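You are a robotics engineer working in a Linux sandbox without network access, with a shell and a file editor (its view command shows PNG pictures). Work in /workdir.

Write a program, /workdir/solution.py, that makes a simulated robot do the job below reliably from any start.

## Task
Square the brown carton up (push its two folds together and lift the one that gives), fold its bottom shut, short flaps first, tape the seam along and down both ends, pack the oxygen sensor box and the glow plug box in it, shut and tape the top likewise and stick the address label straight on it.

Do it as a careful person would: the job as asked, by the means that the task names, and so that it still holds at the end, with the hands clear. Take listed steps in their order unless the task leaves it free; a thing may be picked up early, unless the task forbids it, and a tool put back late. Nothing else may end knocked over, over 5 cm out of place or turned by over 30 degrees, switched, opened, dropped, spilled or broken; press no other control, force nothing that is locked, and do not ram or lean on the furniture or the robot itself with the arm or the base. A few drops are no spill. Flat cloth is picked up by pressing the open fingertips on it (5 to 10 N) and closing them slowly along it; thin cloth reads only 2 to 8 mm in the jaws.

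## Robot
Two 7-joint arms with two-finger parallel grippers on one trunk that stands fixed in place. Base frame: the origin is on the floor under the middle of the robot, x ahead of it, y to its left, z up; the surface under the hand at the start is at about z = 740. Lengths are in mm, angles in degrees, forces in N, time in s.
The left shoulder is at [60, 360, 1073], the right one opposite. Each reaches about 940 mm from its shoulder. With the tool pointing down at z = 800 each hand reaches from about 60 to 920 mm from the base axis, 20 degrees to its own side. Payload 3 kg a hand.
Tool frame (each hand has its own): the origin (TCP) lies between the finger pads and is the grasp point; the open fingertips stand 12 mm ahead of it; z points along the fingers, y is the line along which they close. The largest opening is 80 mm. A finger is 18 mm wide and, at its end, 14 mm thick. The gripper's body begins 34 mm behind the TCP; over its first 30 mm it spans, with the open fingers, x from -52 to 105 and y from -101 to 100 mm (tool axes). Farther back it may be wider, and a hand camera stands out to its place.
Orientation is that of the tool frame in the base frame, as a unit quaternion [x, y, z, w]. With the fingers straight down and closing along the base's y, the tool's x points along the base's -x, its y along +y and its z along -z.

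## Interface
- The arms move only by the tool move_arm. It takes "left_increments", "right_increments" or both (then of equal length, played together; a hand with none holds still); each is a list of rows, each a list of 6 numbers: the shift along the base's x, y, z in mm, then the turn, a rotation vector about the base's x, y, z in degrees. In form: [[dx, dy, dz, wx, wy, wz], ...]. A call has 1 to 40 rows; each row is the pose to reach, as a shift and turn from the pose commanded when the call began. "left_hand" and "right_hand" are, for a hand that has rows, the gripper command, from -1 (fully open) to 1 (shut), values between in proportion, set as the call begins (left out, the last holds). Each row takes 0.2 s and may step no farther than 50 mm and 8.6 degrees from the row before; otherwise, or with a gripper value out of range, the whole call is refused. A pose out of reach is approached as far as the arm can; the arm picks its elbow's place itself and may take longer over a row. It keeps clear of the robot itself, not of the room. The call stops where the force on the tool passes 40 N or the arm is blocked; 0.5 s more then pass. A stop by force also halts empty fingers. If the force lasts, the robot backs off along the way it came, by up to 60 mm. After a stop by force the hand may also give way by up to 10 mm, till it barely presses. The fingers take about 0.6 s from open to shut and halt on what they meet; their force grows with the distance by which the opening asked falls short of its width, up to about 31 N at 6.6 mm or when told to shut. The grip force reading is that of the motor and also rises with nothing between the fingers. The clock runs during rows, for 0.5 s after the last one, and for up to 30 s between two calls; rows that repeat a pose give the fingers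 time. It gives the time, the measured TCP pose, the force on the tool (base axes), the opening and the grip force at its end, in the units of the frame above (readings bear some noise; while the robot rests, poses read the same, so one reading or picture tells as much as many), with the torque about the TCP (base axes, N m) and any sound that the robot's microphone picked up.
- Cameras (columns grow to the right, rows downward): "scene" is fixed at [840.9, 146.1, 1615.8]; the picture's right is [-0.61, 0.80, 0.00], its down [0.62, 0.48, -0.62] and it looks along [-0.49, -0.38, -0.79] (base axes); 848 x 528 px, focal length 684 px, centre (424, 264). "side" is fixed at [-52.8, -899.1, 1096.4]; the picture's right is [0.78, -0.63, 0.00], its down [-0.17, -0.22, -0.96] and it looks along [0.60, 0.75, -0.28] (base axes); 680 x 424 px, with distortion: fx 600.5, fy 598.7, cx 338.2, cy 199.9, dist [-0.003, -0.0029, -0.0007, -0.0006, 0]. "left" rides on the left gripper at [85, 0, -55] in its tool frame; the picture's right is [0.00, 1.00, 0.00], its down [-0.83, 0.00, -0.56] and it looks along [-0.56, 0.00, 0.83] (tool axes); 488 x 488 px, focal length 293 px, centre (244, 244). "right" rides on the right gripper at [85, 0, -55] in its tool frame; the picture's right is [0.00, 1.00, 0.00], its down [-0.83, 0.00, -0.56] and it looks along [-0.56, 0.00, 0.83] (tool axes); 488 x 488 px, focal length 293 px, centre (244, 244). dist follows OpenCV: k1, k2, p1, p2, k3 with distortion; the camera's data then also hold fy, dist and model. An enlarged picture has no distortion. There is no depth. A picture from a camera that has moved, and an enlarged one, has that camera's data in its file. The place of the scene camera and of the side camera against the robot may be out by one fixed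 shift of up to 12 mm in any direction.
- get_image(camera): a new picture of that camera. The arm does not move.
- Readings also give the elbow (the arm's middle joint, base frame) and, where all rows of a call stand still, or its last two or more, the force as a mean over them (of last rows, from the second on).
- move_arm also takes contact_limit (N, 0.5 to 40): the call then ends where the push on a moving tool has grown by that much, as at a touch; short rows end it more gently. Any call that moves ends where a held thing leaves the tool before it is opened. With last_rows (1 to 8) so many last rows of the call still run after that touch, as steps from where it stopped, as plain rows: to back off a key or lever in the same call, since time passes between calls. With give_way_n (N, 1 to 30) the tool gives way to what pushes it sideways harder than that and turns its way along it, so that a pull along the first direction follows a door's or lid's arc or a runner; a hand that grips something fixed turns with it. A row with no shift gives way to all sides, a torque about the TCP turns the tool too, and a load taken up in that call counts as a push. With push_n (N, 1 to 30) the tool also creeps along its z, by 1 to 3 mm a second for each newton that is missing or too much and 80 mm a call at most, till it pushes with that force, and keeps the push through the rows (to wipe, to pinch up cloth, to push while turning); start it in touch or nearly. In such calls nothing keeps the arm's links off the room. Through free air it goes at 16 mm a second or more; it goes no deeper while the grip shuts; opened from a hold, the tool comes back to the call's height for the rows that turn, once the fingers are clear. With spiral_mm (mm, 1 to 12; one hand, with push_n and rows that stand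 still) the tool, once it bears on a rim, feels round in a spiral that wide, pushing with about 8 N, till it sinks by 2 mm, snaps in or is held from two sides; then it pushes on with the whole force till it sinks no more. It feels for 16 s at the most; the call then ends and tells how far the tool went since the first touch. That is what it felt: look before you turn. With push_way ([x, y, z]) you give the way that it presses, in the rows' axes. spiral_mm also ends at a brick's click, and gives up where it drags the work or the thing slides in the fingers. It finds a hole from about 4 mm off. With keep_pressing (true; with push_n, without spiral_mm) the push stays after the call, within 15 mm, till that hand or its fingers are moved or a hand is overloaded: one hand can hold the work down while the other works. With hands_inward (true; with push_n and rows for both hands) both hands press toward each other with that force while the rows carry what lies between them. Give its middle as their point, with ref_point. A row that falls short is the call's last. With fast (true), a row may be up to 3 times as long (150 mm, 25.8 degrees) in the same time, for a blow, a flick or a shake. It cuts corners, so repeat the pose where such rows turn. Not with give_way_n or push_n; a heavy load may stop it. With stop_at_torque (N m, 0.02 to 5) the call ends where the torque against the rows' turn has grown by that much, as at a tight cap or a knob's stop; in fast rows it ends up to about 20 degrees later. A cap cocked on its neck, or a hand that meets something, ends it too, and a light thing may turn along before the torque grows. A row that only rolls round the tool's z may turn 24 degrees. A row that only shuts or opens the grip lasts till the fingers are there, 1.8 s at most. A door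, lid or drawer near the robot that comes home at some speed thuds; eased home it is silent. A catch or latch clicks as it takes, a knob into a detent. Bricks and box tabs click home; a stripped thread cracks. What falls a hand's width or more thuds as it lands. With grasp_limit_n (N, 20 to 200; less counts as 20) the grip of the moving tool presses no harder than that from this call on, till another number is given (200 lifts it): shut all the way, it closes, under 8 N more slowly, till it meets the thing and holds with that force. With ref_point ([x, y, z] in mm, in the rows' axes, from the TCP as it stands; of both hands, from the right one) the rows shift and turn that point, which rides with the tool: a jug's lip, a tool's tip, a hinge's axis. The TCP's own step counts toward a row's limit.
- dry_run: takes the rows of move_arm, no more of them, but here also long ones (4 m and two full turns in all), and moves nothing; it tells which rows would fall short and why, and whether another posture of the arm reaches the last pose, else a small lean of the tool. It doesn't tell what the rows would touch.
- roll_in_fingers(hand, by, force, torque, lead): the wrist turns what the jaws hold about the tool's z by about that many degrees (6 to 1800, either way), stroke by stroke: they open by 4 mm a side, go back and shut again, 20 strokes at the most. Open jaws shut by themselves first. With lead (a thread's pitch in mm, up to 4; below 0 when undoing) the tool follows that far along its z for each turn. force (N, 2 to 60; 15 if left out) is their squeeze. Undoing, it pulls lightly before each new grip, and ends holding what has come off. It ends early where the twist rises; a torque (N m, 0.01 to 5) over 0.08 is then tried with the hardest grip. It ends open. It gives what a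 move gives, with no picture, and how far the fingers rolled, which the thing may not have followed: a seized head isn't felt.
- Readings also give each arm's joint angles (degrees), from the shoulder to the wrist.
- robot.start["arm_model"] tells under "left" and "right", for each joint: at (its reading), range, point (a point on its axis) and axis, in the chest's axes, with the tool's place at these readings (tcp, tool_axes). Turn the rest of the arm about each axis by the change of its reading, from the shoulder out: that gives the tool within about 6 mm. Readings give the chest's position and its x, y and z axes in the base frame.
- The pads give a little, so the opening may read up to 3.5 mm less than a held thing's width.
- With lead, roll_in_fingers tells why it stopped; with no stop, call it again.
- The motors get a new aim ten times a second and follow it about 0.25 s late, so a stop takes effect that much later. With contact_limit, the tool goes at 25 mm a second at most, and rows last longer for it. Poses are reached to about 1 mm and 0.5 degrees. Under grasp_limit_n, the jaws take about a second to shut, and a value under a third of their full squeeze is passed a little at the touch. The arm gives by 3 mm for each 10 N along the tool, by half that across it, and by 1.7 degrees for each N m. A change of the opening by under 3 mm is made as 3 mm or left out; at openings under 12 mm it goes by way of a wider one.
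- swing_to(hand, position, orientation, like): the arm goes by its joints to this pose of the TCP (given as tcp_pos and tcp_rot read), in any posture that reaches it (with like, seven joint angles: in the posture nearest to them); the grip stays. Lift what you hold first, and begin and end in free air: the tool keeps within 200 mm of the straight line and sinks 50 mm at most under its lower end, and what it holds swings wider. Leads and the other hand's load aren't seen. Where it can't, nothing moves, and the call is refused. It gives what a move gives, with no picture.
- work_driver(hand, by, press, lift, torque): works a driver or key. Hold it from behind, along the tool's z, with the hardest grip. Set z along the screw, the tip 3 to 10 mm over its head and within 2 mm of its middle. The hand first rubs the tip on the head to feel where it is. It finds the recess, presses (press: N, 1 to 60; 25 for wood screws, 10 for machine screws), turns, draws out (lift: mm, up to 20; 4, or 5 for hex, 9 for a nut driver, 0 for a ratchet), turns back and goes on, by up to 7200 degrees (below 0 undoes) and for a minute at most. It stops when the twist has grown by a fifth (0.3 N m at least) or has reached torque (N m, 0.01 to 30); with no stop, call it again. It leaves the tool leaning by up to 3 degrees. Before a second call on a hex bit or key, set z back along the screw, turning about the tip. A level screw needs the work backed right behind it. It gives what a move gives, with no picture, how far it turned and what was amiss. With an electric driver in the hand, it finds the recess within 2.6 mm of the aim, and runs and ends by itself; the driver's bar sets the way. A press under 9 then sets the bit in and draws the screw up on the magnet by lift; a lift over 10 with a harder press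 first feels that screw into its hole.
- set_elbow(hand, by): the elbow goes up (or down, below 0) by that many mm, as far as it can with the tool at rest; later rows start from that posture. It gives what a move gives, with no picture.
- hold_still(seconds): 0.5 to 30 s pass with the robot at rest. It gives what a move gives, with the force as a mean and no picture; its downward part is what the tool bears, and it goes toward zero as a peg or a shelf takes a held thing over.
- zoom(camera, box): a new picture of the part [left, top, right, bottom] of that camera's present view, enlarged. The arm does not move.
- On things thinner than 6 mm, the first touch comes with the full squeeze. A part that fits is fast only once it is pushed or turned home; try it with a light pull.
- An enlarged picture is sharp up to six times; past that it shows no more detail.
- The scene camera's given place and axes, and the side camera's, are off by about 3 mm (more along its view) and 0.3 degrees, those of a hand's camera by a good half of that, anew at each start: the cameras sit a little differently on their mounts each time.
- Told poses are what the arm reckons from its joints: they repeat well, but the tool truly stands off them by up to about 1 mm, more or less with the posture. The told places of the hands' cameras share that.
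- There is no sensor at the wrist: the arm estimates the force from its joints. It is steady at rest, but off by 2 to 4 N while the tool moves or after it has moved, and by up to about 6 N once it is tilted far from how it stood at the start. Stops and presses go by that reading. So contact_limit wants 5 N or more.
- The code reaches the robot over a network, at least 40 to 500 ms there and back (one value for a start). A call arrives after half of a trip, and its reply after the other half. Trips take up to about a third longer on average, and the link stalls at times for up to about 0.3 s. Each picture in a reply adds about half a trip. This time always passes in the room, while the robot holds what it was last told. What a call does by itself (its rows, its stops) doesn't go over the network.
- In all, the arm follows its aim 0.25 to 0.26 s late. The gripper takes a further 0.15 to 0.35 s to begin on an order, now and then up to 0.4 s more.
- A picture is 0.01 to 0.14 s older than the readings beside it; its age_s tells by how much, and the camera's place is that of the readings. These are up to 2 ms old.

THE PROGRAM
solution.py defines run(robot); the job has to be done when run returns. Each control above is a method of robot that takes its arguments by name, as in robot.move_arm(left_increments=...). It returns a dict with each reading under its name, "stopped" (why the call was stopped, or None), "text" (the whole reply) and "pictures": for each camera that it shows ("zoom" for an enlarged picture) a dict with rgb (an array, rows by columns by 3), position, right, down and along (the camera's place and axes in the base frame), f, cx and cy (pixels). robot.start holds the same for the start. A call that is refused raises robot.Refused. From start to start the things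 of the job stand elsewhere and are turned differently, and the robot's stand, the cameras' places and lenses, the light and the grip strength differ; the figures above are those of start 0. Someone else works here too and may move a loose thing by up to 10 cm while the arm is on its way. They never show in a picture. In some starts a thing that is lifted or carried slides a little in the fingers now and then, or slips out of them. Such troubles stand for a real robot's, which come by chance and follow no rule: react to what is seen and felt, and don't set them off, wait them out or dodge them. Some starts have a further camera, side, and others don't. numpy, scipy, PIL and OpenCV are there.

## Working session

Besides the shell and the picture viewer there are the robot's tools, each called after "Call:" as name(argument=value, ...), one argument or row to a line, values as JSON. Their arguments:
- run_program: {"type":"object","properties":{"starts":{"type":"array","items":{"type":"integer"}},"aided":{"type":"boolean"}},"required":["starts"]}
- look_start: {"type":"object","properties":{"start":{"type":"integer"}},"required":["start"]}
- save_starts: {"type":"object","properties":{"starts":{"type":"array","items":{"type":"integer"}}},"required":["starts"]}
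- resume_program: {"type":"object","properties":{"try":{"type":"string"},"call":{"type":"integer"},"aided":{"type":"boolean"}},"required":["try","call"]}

Start 0 reads:
t: 0.0
left_tcp_pos: [408.1, 49.2, 1057.4]
left_tcp_rot: [-0.002, 1.0, -0.001, 0.0]
left_force: [0.0, 0.0, 0.0]
left_wrist_torque: [0.0, 0.0, 0.0]
left_opening: 79.9
left_gripper_force: 0.0
left_joint angles: [35.1, -13.0, 6.4, 135.1, 1.7, 57.8, 40.5]
left_elbow: [62.1, 347.0, 1399.0]
right_tcp_pos: [504.2, -424.5, 1038.4]
right_tcp_rot: [-0.001, 1.0, 0.0, 0.0]
right_force: [0.0, 0.0, 0.0]
right_wrist_torque: [0.0, 0.0, 0.0]
right_opening: 79.9
right_gripper_force: 0.1
right_joint angles: [-9.2, -14.7, 0.9, 140.0, 0.3, 54.8, -8.5]
right_elbow: [60.1, -359.1, 1399.9]
chest position: [-0.1, 0.1, 1072.9]
chest axes: [[1.0, 0.0004, 0.0], [-0.0004, 1.0, 0.0], [0.0, 0.0, 1.0]]
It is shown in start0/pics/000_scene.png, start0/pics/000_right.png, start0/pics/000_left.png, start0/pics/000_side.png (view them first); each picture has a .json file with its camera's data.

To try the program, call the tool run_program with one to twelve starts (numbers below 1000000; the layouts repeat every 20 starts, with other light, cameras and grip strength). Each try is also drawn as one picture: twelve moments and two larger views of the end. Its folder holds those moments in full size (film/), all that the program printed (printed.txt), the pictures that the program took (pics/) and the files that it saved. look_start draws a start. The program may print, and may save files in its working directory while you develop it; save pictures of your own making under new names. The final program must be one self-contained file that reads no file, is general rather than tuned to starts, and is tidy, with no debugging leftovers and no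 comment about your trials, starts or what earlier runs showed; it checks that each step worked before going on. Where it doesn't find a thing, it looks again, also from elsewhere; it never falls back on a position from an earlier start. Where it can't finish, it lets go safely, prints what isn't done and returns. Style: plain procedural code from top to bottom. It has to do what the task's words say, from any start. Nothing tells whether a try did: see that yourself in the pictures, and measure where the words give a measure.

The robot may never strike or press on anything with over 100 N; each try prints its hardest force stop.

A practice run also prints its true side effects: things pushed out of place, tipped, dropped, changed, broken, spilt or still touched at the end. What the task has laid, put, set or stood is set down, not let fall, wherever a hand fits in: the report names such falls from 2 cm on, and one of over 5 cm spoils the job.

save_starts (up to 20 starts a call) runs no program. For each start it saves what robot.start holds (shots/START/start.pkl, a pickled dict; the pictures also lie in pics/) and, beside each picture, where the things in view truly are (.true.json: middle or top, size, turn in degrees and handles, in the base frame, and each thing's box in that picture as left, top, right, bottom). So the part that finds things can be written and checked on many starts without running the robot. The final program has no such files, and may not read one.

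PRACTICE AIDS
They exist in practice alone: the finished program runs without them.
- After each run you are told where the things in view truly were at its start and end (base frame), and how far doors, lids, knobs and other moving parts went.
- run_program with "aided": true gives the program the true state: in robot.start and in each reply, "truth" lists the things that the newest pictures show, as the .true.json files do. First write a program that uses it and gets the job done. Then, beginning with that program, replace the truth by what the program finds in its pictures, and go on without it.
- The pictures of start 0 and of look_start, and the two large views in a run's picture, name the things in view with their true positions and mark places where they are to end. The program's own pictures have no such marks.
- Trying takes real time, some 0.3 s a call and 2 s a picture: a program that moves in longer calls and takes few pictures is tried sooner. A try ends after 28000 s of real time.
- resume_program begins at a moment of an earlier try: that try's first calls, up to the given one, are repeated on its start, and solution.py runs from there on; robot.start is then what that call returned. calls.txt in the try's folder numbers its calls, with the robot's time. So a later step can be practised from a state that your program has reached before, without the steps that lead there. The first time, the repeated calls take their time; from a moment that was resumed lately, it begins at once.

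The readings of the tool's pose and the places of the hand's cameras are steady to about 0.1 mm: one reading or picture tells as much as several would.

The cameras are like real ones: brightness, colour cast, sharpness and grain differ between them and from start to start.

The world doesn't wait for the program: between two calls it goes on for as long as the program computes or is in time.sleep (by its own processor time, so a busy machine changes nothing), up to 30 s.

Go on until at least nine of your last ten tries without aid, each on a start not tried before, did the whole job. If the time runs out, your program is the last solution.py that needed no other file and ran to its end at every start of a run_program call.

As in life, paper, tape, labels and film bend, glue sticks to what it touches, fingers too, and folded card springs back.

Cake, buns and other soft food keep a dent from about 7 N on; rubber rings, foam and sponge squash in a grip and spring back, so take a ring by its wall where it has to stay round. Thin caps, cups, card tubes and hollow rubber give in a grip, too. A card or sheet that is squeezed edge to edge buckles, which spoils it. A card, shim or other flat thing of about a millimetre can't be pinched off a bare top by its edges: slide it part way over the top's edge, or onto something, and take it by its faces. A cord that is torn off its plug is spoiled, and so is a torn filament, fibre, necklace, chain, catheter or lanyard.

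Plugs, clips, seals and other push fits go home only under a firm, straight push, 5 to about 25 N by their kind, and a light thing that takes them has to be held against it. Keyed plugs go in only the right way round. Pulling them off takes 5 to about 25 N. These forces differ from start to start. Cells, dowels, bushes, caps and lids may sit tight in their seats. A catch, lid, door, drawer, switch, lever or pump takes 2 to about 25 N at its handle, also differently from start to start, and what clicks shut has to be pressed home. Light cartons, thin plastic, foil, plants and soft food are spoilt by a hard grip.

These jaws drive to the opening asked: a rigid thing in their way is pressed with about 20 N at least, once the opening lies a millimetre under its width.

```bash
cd /workdir; ls -laR . | head -50; for f in start0/pics/*.json; do echo $f; cat $f; echo; done; nproc; free -g; python3 -c "import cv2, numpy, scipy; print(cv2.__version__, numpy.__version__, scipy.__version__)"
```

```text
.:
total 16
drwxr-xr-x  4 agent agent 4096 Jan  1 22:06 .
drwxr-xr-x 22 root  root  4096 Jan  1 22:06 ..
drwxr-xr-x  2 agent agent 4096 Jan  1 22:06 pics
drwxr-xr-x  3 agent agent 4096 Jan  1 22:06 start0

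./pics:
total 8
drwxr-xr-x 2 agent agent 4096 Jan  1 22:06 .
drwxr-xr-x 4 agent agent 4096 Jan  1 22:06 ..

./start0:
total 12
drwxr-xr-x 3 agent agent 4096 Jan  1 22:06 .
drwxr-xr-x 4 agent agent 4096 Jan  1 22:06 ..
drwxr-xr-x 2 agent agent 4096 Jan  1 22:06 pics

./start0/pics:
total 1792
drwxr-xr-x 2 agent agent   4096 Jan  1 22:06 .
drwxr-xr-x 3 agent agent   4096 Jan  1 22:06 ..
-rw-r--r-- 1 agent agent    192 Jan  1  1970 000_left.json
-rw-r--r-- 1 agent agent 350377 Jan  1  1970 000_left.png
-rw-r--r-- 1 agent agent    192 Jan  1  1970 000_right.json
-rw-r--r-- 1 agent agent 347286 Jan  1  1970 000_right.png
-rw-r--r-- 1 agent agent    195 Jan  1  1970 000_scene.json
-rw-r--r-- 1 agent agent 642898 Jan  1  1970 000_scene.png
-rw-r--r-- 1 agent agent    276 Jan  1  1970 000_side.json
-rw-r--r-- 1 agent agent 465435 Jan  1  1970 000_side.png
start0/pics/000_left.json
{"position": [322.0, 48.9, 1112.8], "right": [-0.0032, 1.0, -0.0007], "down": [0.8268, 0.003, 0.5625], "along": [0.5625, 0.0012, -0.8268], "f": 292.7, "cx": 244.0, "cy": 244.0, "age_s": 0.091}
start0/pics/000_right.json
{"position": [419.9, -424.6, 1093.7], "right": [-0.0013, 1.0, -0.0], "down": [0.8267, 0.0011, 0.5626], "along": [0.5626, 0.0007, -0.8267], "f": 292.7, "cx": 244.0, "cy": 244.0, "age_s": 0.114}
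start0/pics/000_scene.json
{"position": [840.9, 146.1, 1615.8], "right": [-0.6065, 0.7951, 0.0], "down": [0.6247, 0.4765, -0.6186], "along": [-0.4919, -0.3752, -0.7857], "f": 684.5, "cx": 424.0, "cy": 264.0, "age_s": 0.11}
start0/pics/000_side.json
{"position": [-52.8, -899.1, 1096.4], "right": [0.7791, -0.6269, 0.0], "down": [-0.1734, -0.2154, -0.961], "along": [0.6025, 0.7487, -0.2765], "f": 600.5, "cx": 338.2, "cy": 199.9, "fy": 598.7, "dist": [-0.003, -0.0029, -0.0007, -0.0006, 0], "model": "radial", "age_s": 0.088}
2
               total        used        free      shared  buff/cache   available
Mem:               3           0           3           0           0           3
Swap:              0           0           0
4.12.0 2.3.5 1.16.1
```

View /workdir/start0/pics/000_scene.png

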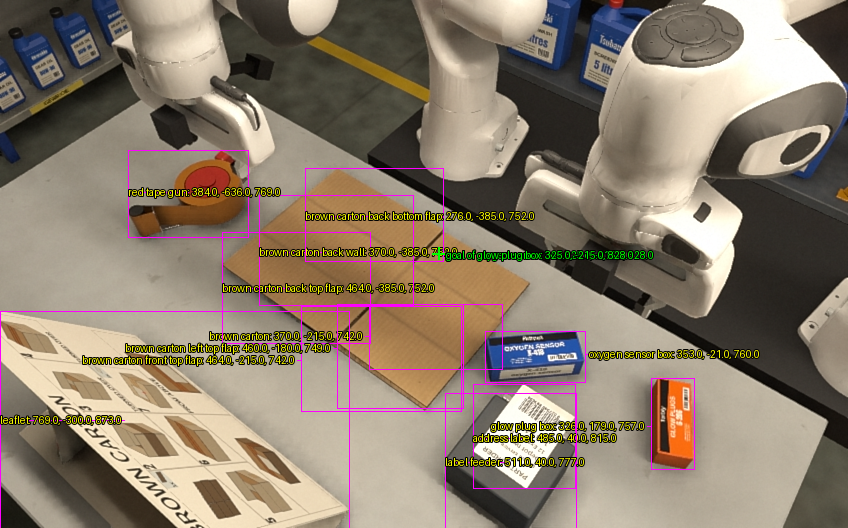

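View /workdir/start0/pics/000_right.png

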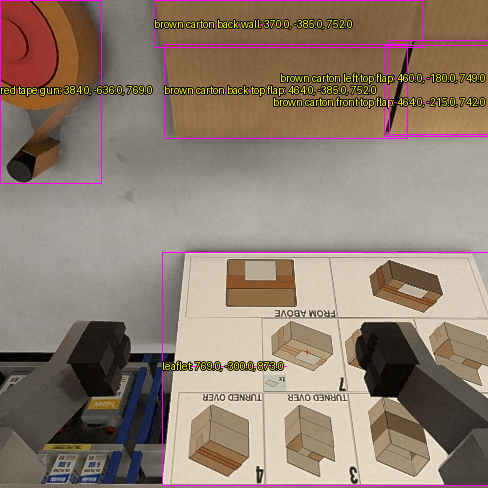

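View /workdir/start0/pics/000_left.png

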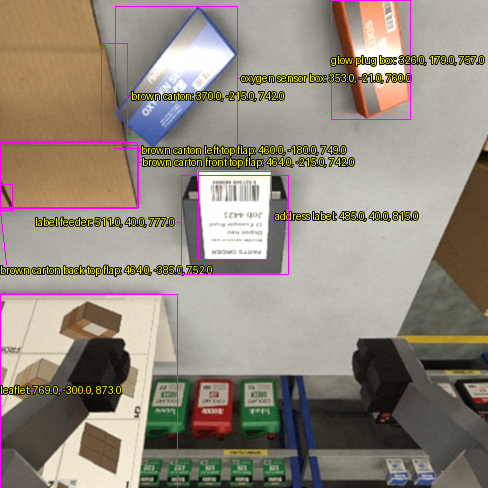

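View /workdir/start0/pics/000_side.png

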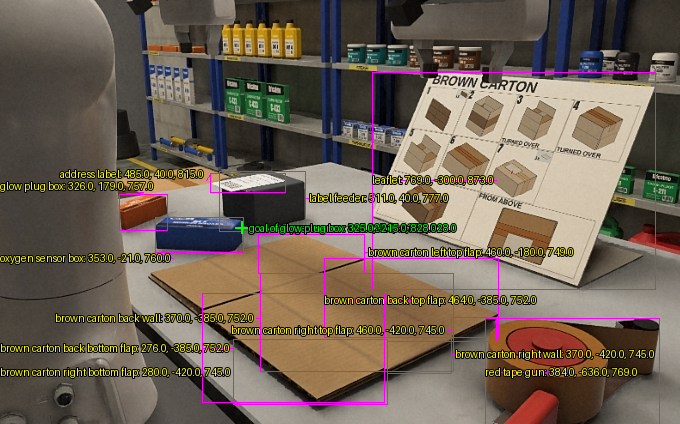

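Call:
save_starts(
  starts=[0,1,2,3,4,5,6,7,8,9,10,11,12,13,14,15,16,17,18,19],
)

```text
shots/0: start.pkl, pics/000_scene.true.json, pics/000_right.true.json, pics/000_left.true.json, pics/000_side.true.json
shots/1: start.pkl, pics/000_scene.true.json, pics/000_right.true.json, pics/000_left.true.json, pics/000_side.true.json
shots/2: start.pkl, pics/000_scene.true.json, pics/000_right.true.json, pics/000_left.true.json, pics/000_side.true.json
shots/3: start.pkl, pics/000_scene.true.json, pics/000_right.true.json, pics/000_left.true.json, pics/000_side.true.json
shots/4: start.pkl, pics/000_scene.true.json, pics/000_right.true.json, pics/000_left.true.json, pics/000_side.true.json
shots/5: start.pkl, pics/000_scene.true.json, pics/000_right.true.json, pics/000_left.true.json, pics/000_side.true.json
shots/6: start.pkl, pics/000_scene.true.json, pics/000_right.true.json, pics/000_left.true.json, pics/000_side.true.json
shots/7: start.pkl, pics/000_scene.true.json, pics/000_right.true.json, pics/000_left.true.json, pics/000_side.true.json
shots/8: start.pkl, pics/000_scene.true.json, pics/000_right.true.json, pics/000_left.true.json, pics/000_side.true.json
shots/9: start.pkl, pics/000_scene.true.json, pics/000_right.true.json, pics/000_left.true.json, pics/000_side.true.json
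shots/10: start.pkl, pics/000_scene.true.json, pics/000_right.true.json, pics/000_left.true.json, pics/000_side.true.json
shots/11: start.pkl, pics/000_scene.true.json, pics/000_right.true.json, pics/000_left.true.json, pics/000_side.true.json
shots/12: start.pkl, pics/000_scene.true.json, pics/000_right.true.json, pics/000_left.true.json, pics/000_side.true.json
shots/13: start.pkl, pics/000_scene.true.json, pics/000_right.true.json, pics/000_left.true.json, pics/000_side.true.json
shots/14: start.pkl, pics/000_scene.true.json, pics/000_right.true.json, pics/000_left.true.json, pics/000_side.true.json
shots/15: start.pkl, pics/000_scene.true.json, pics/000_right.true.json, pics/000_left.true.json, pics/000_side.true.json
shots/16: start.pkl, pics/000_scene.true.json, pics/000_right.true.json, pics/000_left.true.json, pics/000_side.true.json
shots/17: start.pkl, pics/000_scene.true.json, pics/000_right.true.json, pics/000_left.true.json, pics/000_side.true.json
shots/18: start.pkl, pics/000_scene.true.json, pics/000_right.true.json, pics/000_left.true.json, pics/000_side.true.json
shots/19: start.pkl, pics/000_scene.true.json, pics/000_right.true.json, pics/000_left.true.json, pics/000_side.true.json
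```

```bash
cd /workdir; ls shots/0 shots/0/pics; cat shots/0/pics/000_scene.true.json; echo; python3 -c "
import pickle
d=pickle.load(open('shots/0/start.pkl','rb'))
for k,v in d.items():
    if k=='pictures':
        for c,p in v.items(): print(c,{a:(b if a!='rgb' else b.shape) for a,b in p.items()})
    else: print(k,v)
"
```

```text
shots/0:
pics
start.pkl

shots/0/pics:
000_left.json
000_left.png
000_left.true.json
000_right.json
000_right.png
000_right.true.json
000_scene.json
000_scene.png
000_scene.true.json
000_side.json
000_side.png
000_side.true.json
{"time_s": 0.0, "things": [{"name": "brown carton", "centre": [370.0, -215.0, 742.0], "size": [240.0, 101.0, 4.0], "yaw": -90.0, "tilt": 0, "foot_top_z": [740.0, 743.0], "box": [369, 304, 502, 369]}, {"name": "oxygen sensor box", "centre": [353.0, -21.0, 760.0], "size": [130.0, 50.0, 40.0], "yaw": 133.0, "tilt": 0, "foot_top_z": [740.0, 780.0], "box": [485, 331, 585, 382]}, {"name": "brown carton inside", "top": [325.0, -215.0, 828.0], "size": [228.0, 158.0], "yaw": -90.0}, {"name": "glow plug box", "centre": [326.0, 179.0, 757.0], "size": [110.0, 45.0, 35.0], "yaw": -155.0, "tilt": 0, "foot_top_z": [740.0, 775.0], "box": [651, 378, 694, 469]}, {"name": "address label", "centre": [485.0, 40.0, 815.0], "size": [76.0, 114.0, 0.0], "yaw": -90.0, "tilt": 0, "foot_top_z": [814.0, 816.0], "box": [473, 384, 575, 488]}, {"name": "brown carton back top flap", "centre": [464.0, -385.0, 752.0], "handles": [[499.0, -385.0, 752.0]], "moves": "turns", "axis": [0.0, 1.0, 0.0], "pivot": [421.0, -385.0, 752.0], "now": 0.0, "shut_open": [90.0, 0.0], "box": [222, 232, 370, 343]}, {"name": "brown carton right top flap", "centre": [460.0, -420.0, 745.0], "handles": [[495.0, -420.0, 745.0]], "moves": "turns", "axis": [0.0, -1.0, 0.03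], "pivot": [417.0, -420.0, 745.0], "now": -0.0, "shut_open": [90.0, 0.0]}, {"name": "label feeder", "centre": [511.0, 40.0, 777.0], "size": [120.0, 118.0, 75.0], "yaw": -90.0, "tilt": 0, "foot_top_z": [740.0, 815.0], "box": [445, 393, 576, 528]}, {"name": "brown carton back wall", "centre": [370.0, -385.0, 752.0], "moves": "turns", "axis": [-1.0, 0.0, 0.0], "pivot": [370.0, -505.0, 750.0], "now": 178.0, "shut_open": [90.0, 0.0], "box": [259, 195, 413, 305]}, {"name": "brown carton right wall", "centre": [370.0, -420.0, 745.0], "moves": "turns", "axis": [-1.0, 0.0, 0.0], "pivot": [370.0, -335.0, 743.0], "now": 2.0, "shut_open": [90.0, 0.0]}, {"name": "red tape gun", "centre": [384.0, -636.0, 769.0], "size": [307.0, 125.0, 58.0], "yaw": 10.0, "tilt": 0, "foot_top_z": [740.0, 798.0], "handles": [[295.0, -669.0, 769.0]], "box": [128, 150, 248, 237]}, {"name": "leaflet", "centre": [769.0, -300.0, 873.0], "size": [420.0, 193.0, 265.0], "yaw": -90.0, "tilt": 0, "foot_top_z": [740.0, 1005.0], "box": [0, 311, 349, 528]}, {"name": "brown carton front top flap", "centre": [464.0, -215.0, 742.0], "handles": [[499.0, -215.0, 742.0]], "moves": "turns", "axis": [0.0, -1.0, 0.0], "pivot": [421.0, -215.0, 742.0], "now": 0.0, "shut_open": [90.0, 0.0], "box": [301, 306, 461, 411]}, {"name": "brown carton back bottom flap", "centre": [276.0, -385.0, 752.0], "handles": [[242.0, -424.0, 752.0]], "moves": "turns", "axis": [0.0, -1.0, 0.0], "pivot": [319.0, -385.0, 752.0], "now": 0.0, "shut_open": [90.0, 0.0], "box": [305, 168, 443, 261]}, {"name": "brown carton right bottom flap", "centre": [280.0, -420.0, 745.0], "handles": [[245.0, -393.0, 744.0]], "moves": "turns", "axis": [0.0, 1.0, -0.03], "pivot": [323.0, -420.0, 745.0], "now": -0.0, "shut_open": [90.0, 0.0]}, {"name": "brown carton left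 top flap", "centre": [460.0, -180.0, 749.0], "handles": [[495.0, -180.0, 749.0]], "moves": "turns", "axis": [0.0, 1.0, -0.03], "pivot": [417.0, -180.0, 749.0], "now": 0.0, "shut_open": [90.0, 0.0], "box": [337, 304, 463, 408]}]}
stopped None
text t: 0.0
left_tcp_pos: [408.1, 49.2, 1057.4]
left_tcp_rot: [-0.002, 1.0, -0.001, 0.0]
left_force: [0.0, 0.0, 0.0]
left_wrist_torque: [0.0, 0.0, 0.0]
left_opening: 79.9
left_gripper_force: 0.0
left_joint angles: [35.1, -13.0, 6.4, 135.1, 1.7, 57.8, 40.5]
left_elbow: [62.1, 347.0, 1399.0]
right_tcp_pos: [504.2, -424.5, 1038.4]
right_tcp_rot: [-0.001, 1.0, 0.0, 0.0]
right_force: [0.0, 0.0, 0.0]
right_wrist_torque: [0.0, 0.0, 0.0]
right_opening: 79.9
right_gripper_force: 0.1
right_joint angles: [-9.2, -14.7, 0.9, 140.0, 0.3, 54.8, -8.5]
right_elbow: [60.1, -359.1, 1399.9]
chest position: [-0.1, 0.1, 1072.9]
chest axes: [[1.0, 0.0004, 0.0], [-0.0004, 1.0, 0.0], [0.0, 0.0, 1.0]]
t 0.0
left_tcp_pos [408.1, 49.2, 1057.4]
left_tcp_rot [-0.002, 1.0, -0.001, 0.0]
left_force [0.0, 0.0, 0.0]
left_wrist_torque [0.0, 0.0, 0.0]
left_opening 79.9
left_gripper_force 0.0
left_joint angles [35.1, -13.0, 6.4, 135.1, 1.7, 57.8, 40.5]
left_elbow [62.1, 347.0, 1399.0]
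right_tcp_pos [504.2, -424.5, 1038.4]
right_tcp_rot [-0.001, 1.0, 0.0, 0.0]
right_force [0.0, 0.0, 0.0]
right_wrist_torque [0.0, 0.0, 0.0]
right_opening 79.9
right_gripper_force 0.1
right_joint angles [-9.2, -14.7, 0.9, 140.0, 0.3, 54.8, -8.5]
right_elbow [60.1, -359.1, 1399.9]
chest position [-0.1, 0.1, 1072.9]
chest axes [[1.0, 0.0004, 0.0], [-0.0004, 1.0, 0.0], [0.0, 0.0, 1.0]]
scene {'position': array([ 840.9,  146.1, 1615.8]), 'right': array([-0.6065,  0.7951,  0.    ]), 'down': array([ 0.6247,  0.4765, -0.6186]), 'along': array([-0.4919, -0.3752, -0.7857]), 'f': 684.5, 'cx': 424.0, 'cy': 264.0, 'age_s': 0.11, 'rgb': (528, 848, 3)}
right {'position': array([ 419.9, -424.6, 1093.7]), 'right': array([-0.0013,  1.    , -0.    ]), 'down': array([0.8267, 0.0011, 0.5626]), 'along': array([ 5.626e-01,  7.000e-04, -8.267e-01]), 'f': 292.7, 'cx': 244.0, 'cy': 244.0, 'age_s': 0.114, 'rgb': (488, 488, 3)}
left {'position': array([ 322. ,   48.9, 1112.8]), 'right': array([-3.2e-03,  1.0e+00, -7.0e-04]), 'down': array([0.8268, 0.003 , 0.5625]), 'along': array([ 0.5625,  0.0012, -0.8268]), 'f': 292.7, 'cx': 244.0, 'cy': 244.0, 'age_s': 0.091, 'rgb': (488, 488, 3)}
side {'position': array([ -52.8, -899.1, 1096.4]), 'right': array([ 0.7791, -0.6269,  0.    ]), 'down': array([-0.1734, -0.2154, -0.961 ]), 'along': array([ 0.6025,  0.7487, -0.2765]), 'f': 600.5, 'cx': 338.2, 'cy': 199.9, 'fy': 598.7, 'dist': array([-0.003 , -0.0029, -0.0007, -0.0006,  0.    ]), 'model': 'radial', 'age_s': 0.088, 'rgb': (424, 680, 3)}
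arm_model {'left': {'at': [35.14, -12.98, 6.35, 135.12, 1.74, 57.75, 40.55], 'range': [[-164.0, 164.0], [-99.0, 99.0], [-164.0, 164.0], [6.0, 174.0], [-164.0, 164.0], [-33.0, 179.0], [-209.0, 119.0]], 'point': [[60.0, 360.0, 0.0], [60.0, 360.0, 0.0], [2.0, 400.9, 307.9], [62.0, 347.4, 326.3], [341.2, 106.3, 191.4], [341.2, 106.3, 191.4], [408.2, 49.2, 84.5]], 'axis': [[0.0, 0.0, -1.0], [0.5756, 0.8177, 0.0], [0.1837, -0.1293, -0.9745], [0.6602, 0.7507, 0.0248], [-0.644, 0.5488, 0.533], [0.6482, 0.7615, -0.0008], [0.0, 0.0011, 1.0]], 'slides': [False, False, False, False, False, False, False], 'tcp': [408.2, 49.1, -15.5], 'tool_axes': [[-1.0, -0.0025, 0.0], [-0.0025, 1.0, -0.0011], [0.0, -0.0011, -1.0]]}, 'right': {'at': [-9.15, -14.72, 0.85, 139.96, 0.25, 54.76, -8.5], 'range': [[-164.0, 164.0], [-99.0, 99.0], [-164.0, 164.0], [6.0, 174.0], [-164.0, 164.0], [-33.0, 179.0], [-209.0, 119.0]], 'point': [[60.0, -360.0, 0.0], [60.0, -360.0, 0.0], [-19.3, -347.2, 305.6], [59.7, -358.7, 326.6], [417.0, -411.6, 172.4], [417.0, -411.6, 172.4], [504.1, -424.6, 65.4]], 'axis': [[0.0, 0.0, 1.0], [0.1591, 0.9873, 0.0], [-0.2509, 0.0404, 0.9672], [0.1448, 0.9895, -0.0038], [0.8078, -0.1205, -0.577], [0.1474, 0.9891, -0.0002], [0.0, -0.0002, -1.0]], 'slides': [False, False, False, False, False, False, False], 'tcp': [504.0, -424.6, -34.6], 'tool_axes': [[-1.0, -0.0005, 0.0], [-0.0005, 1.0, -0.0002], [0.0, -0.0002, -1.0]]}}
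```

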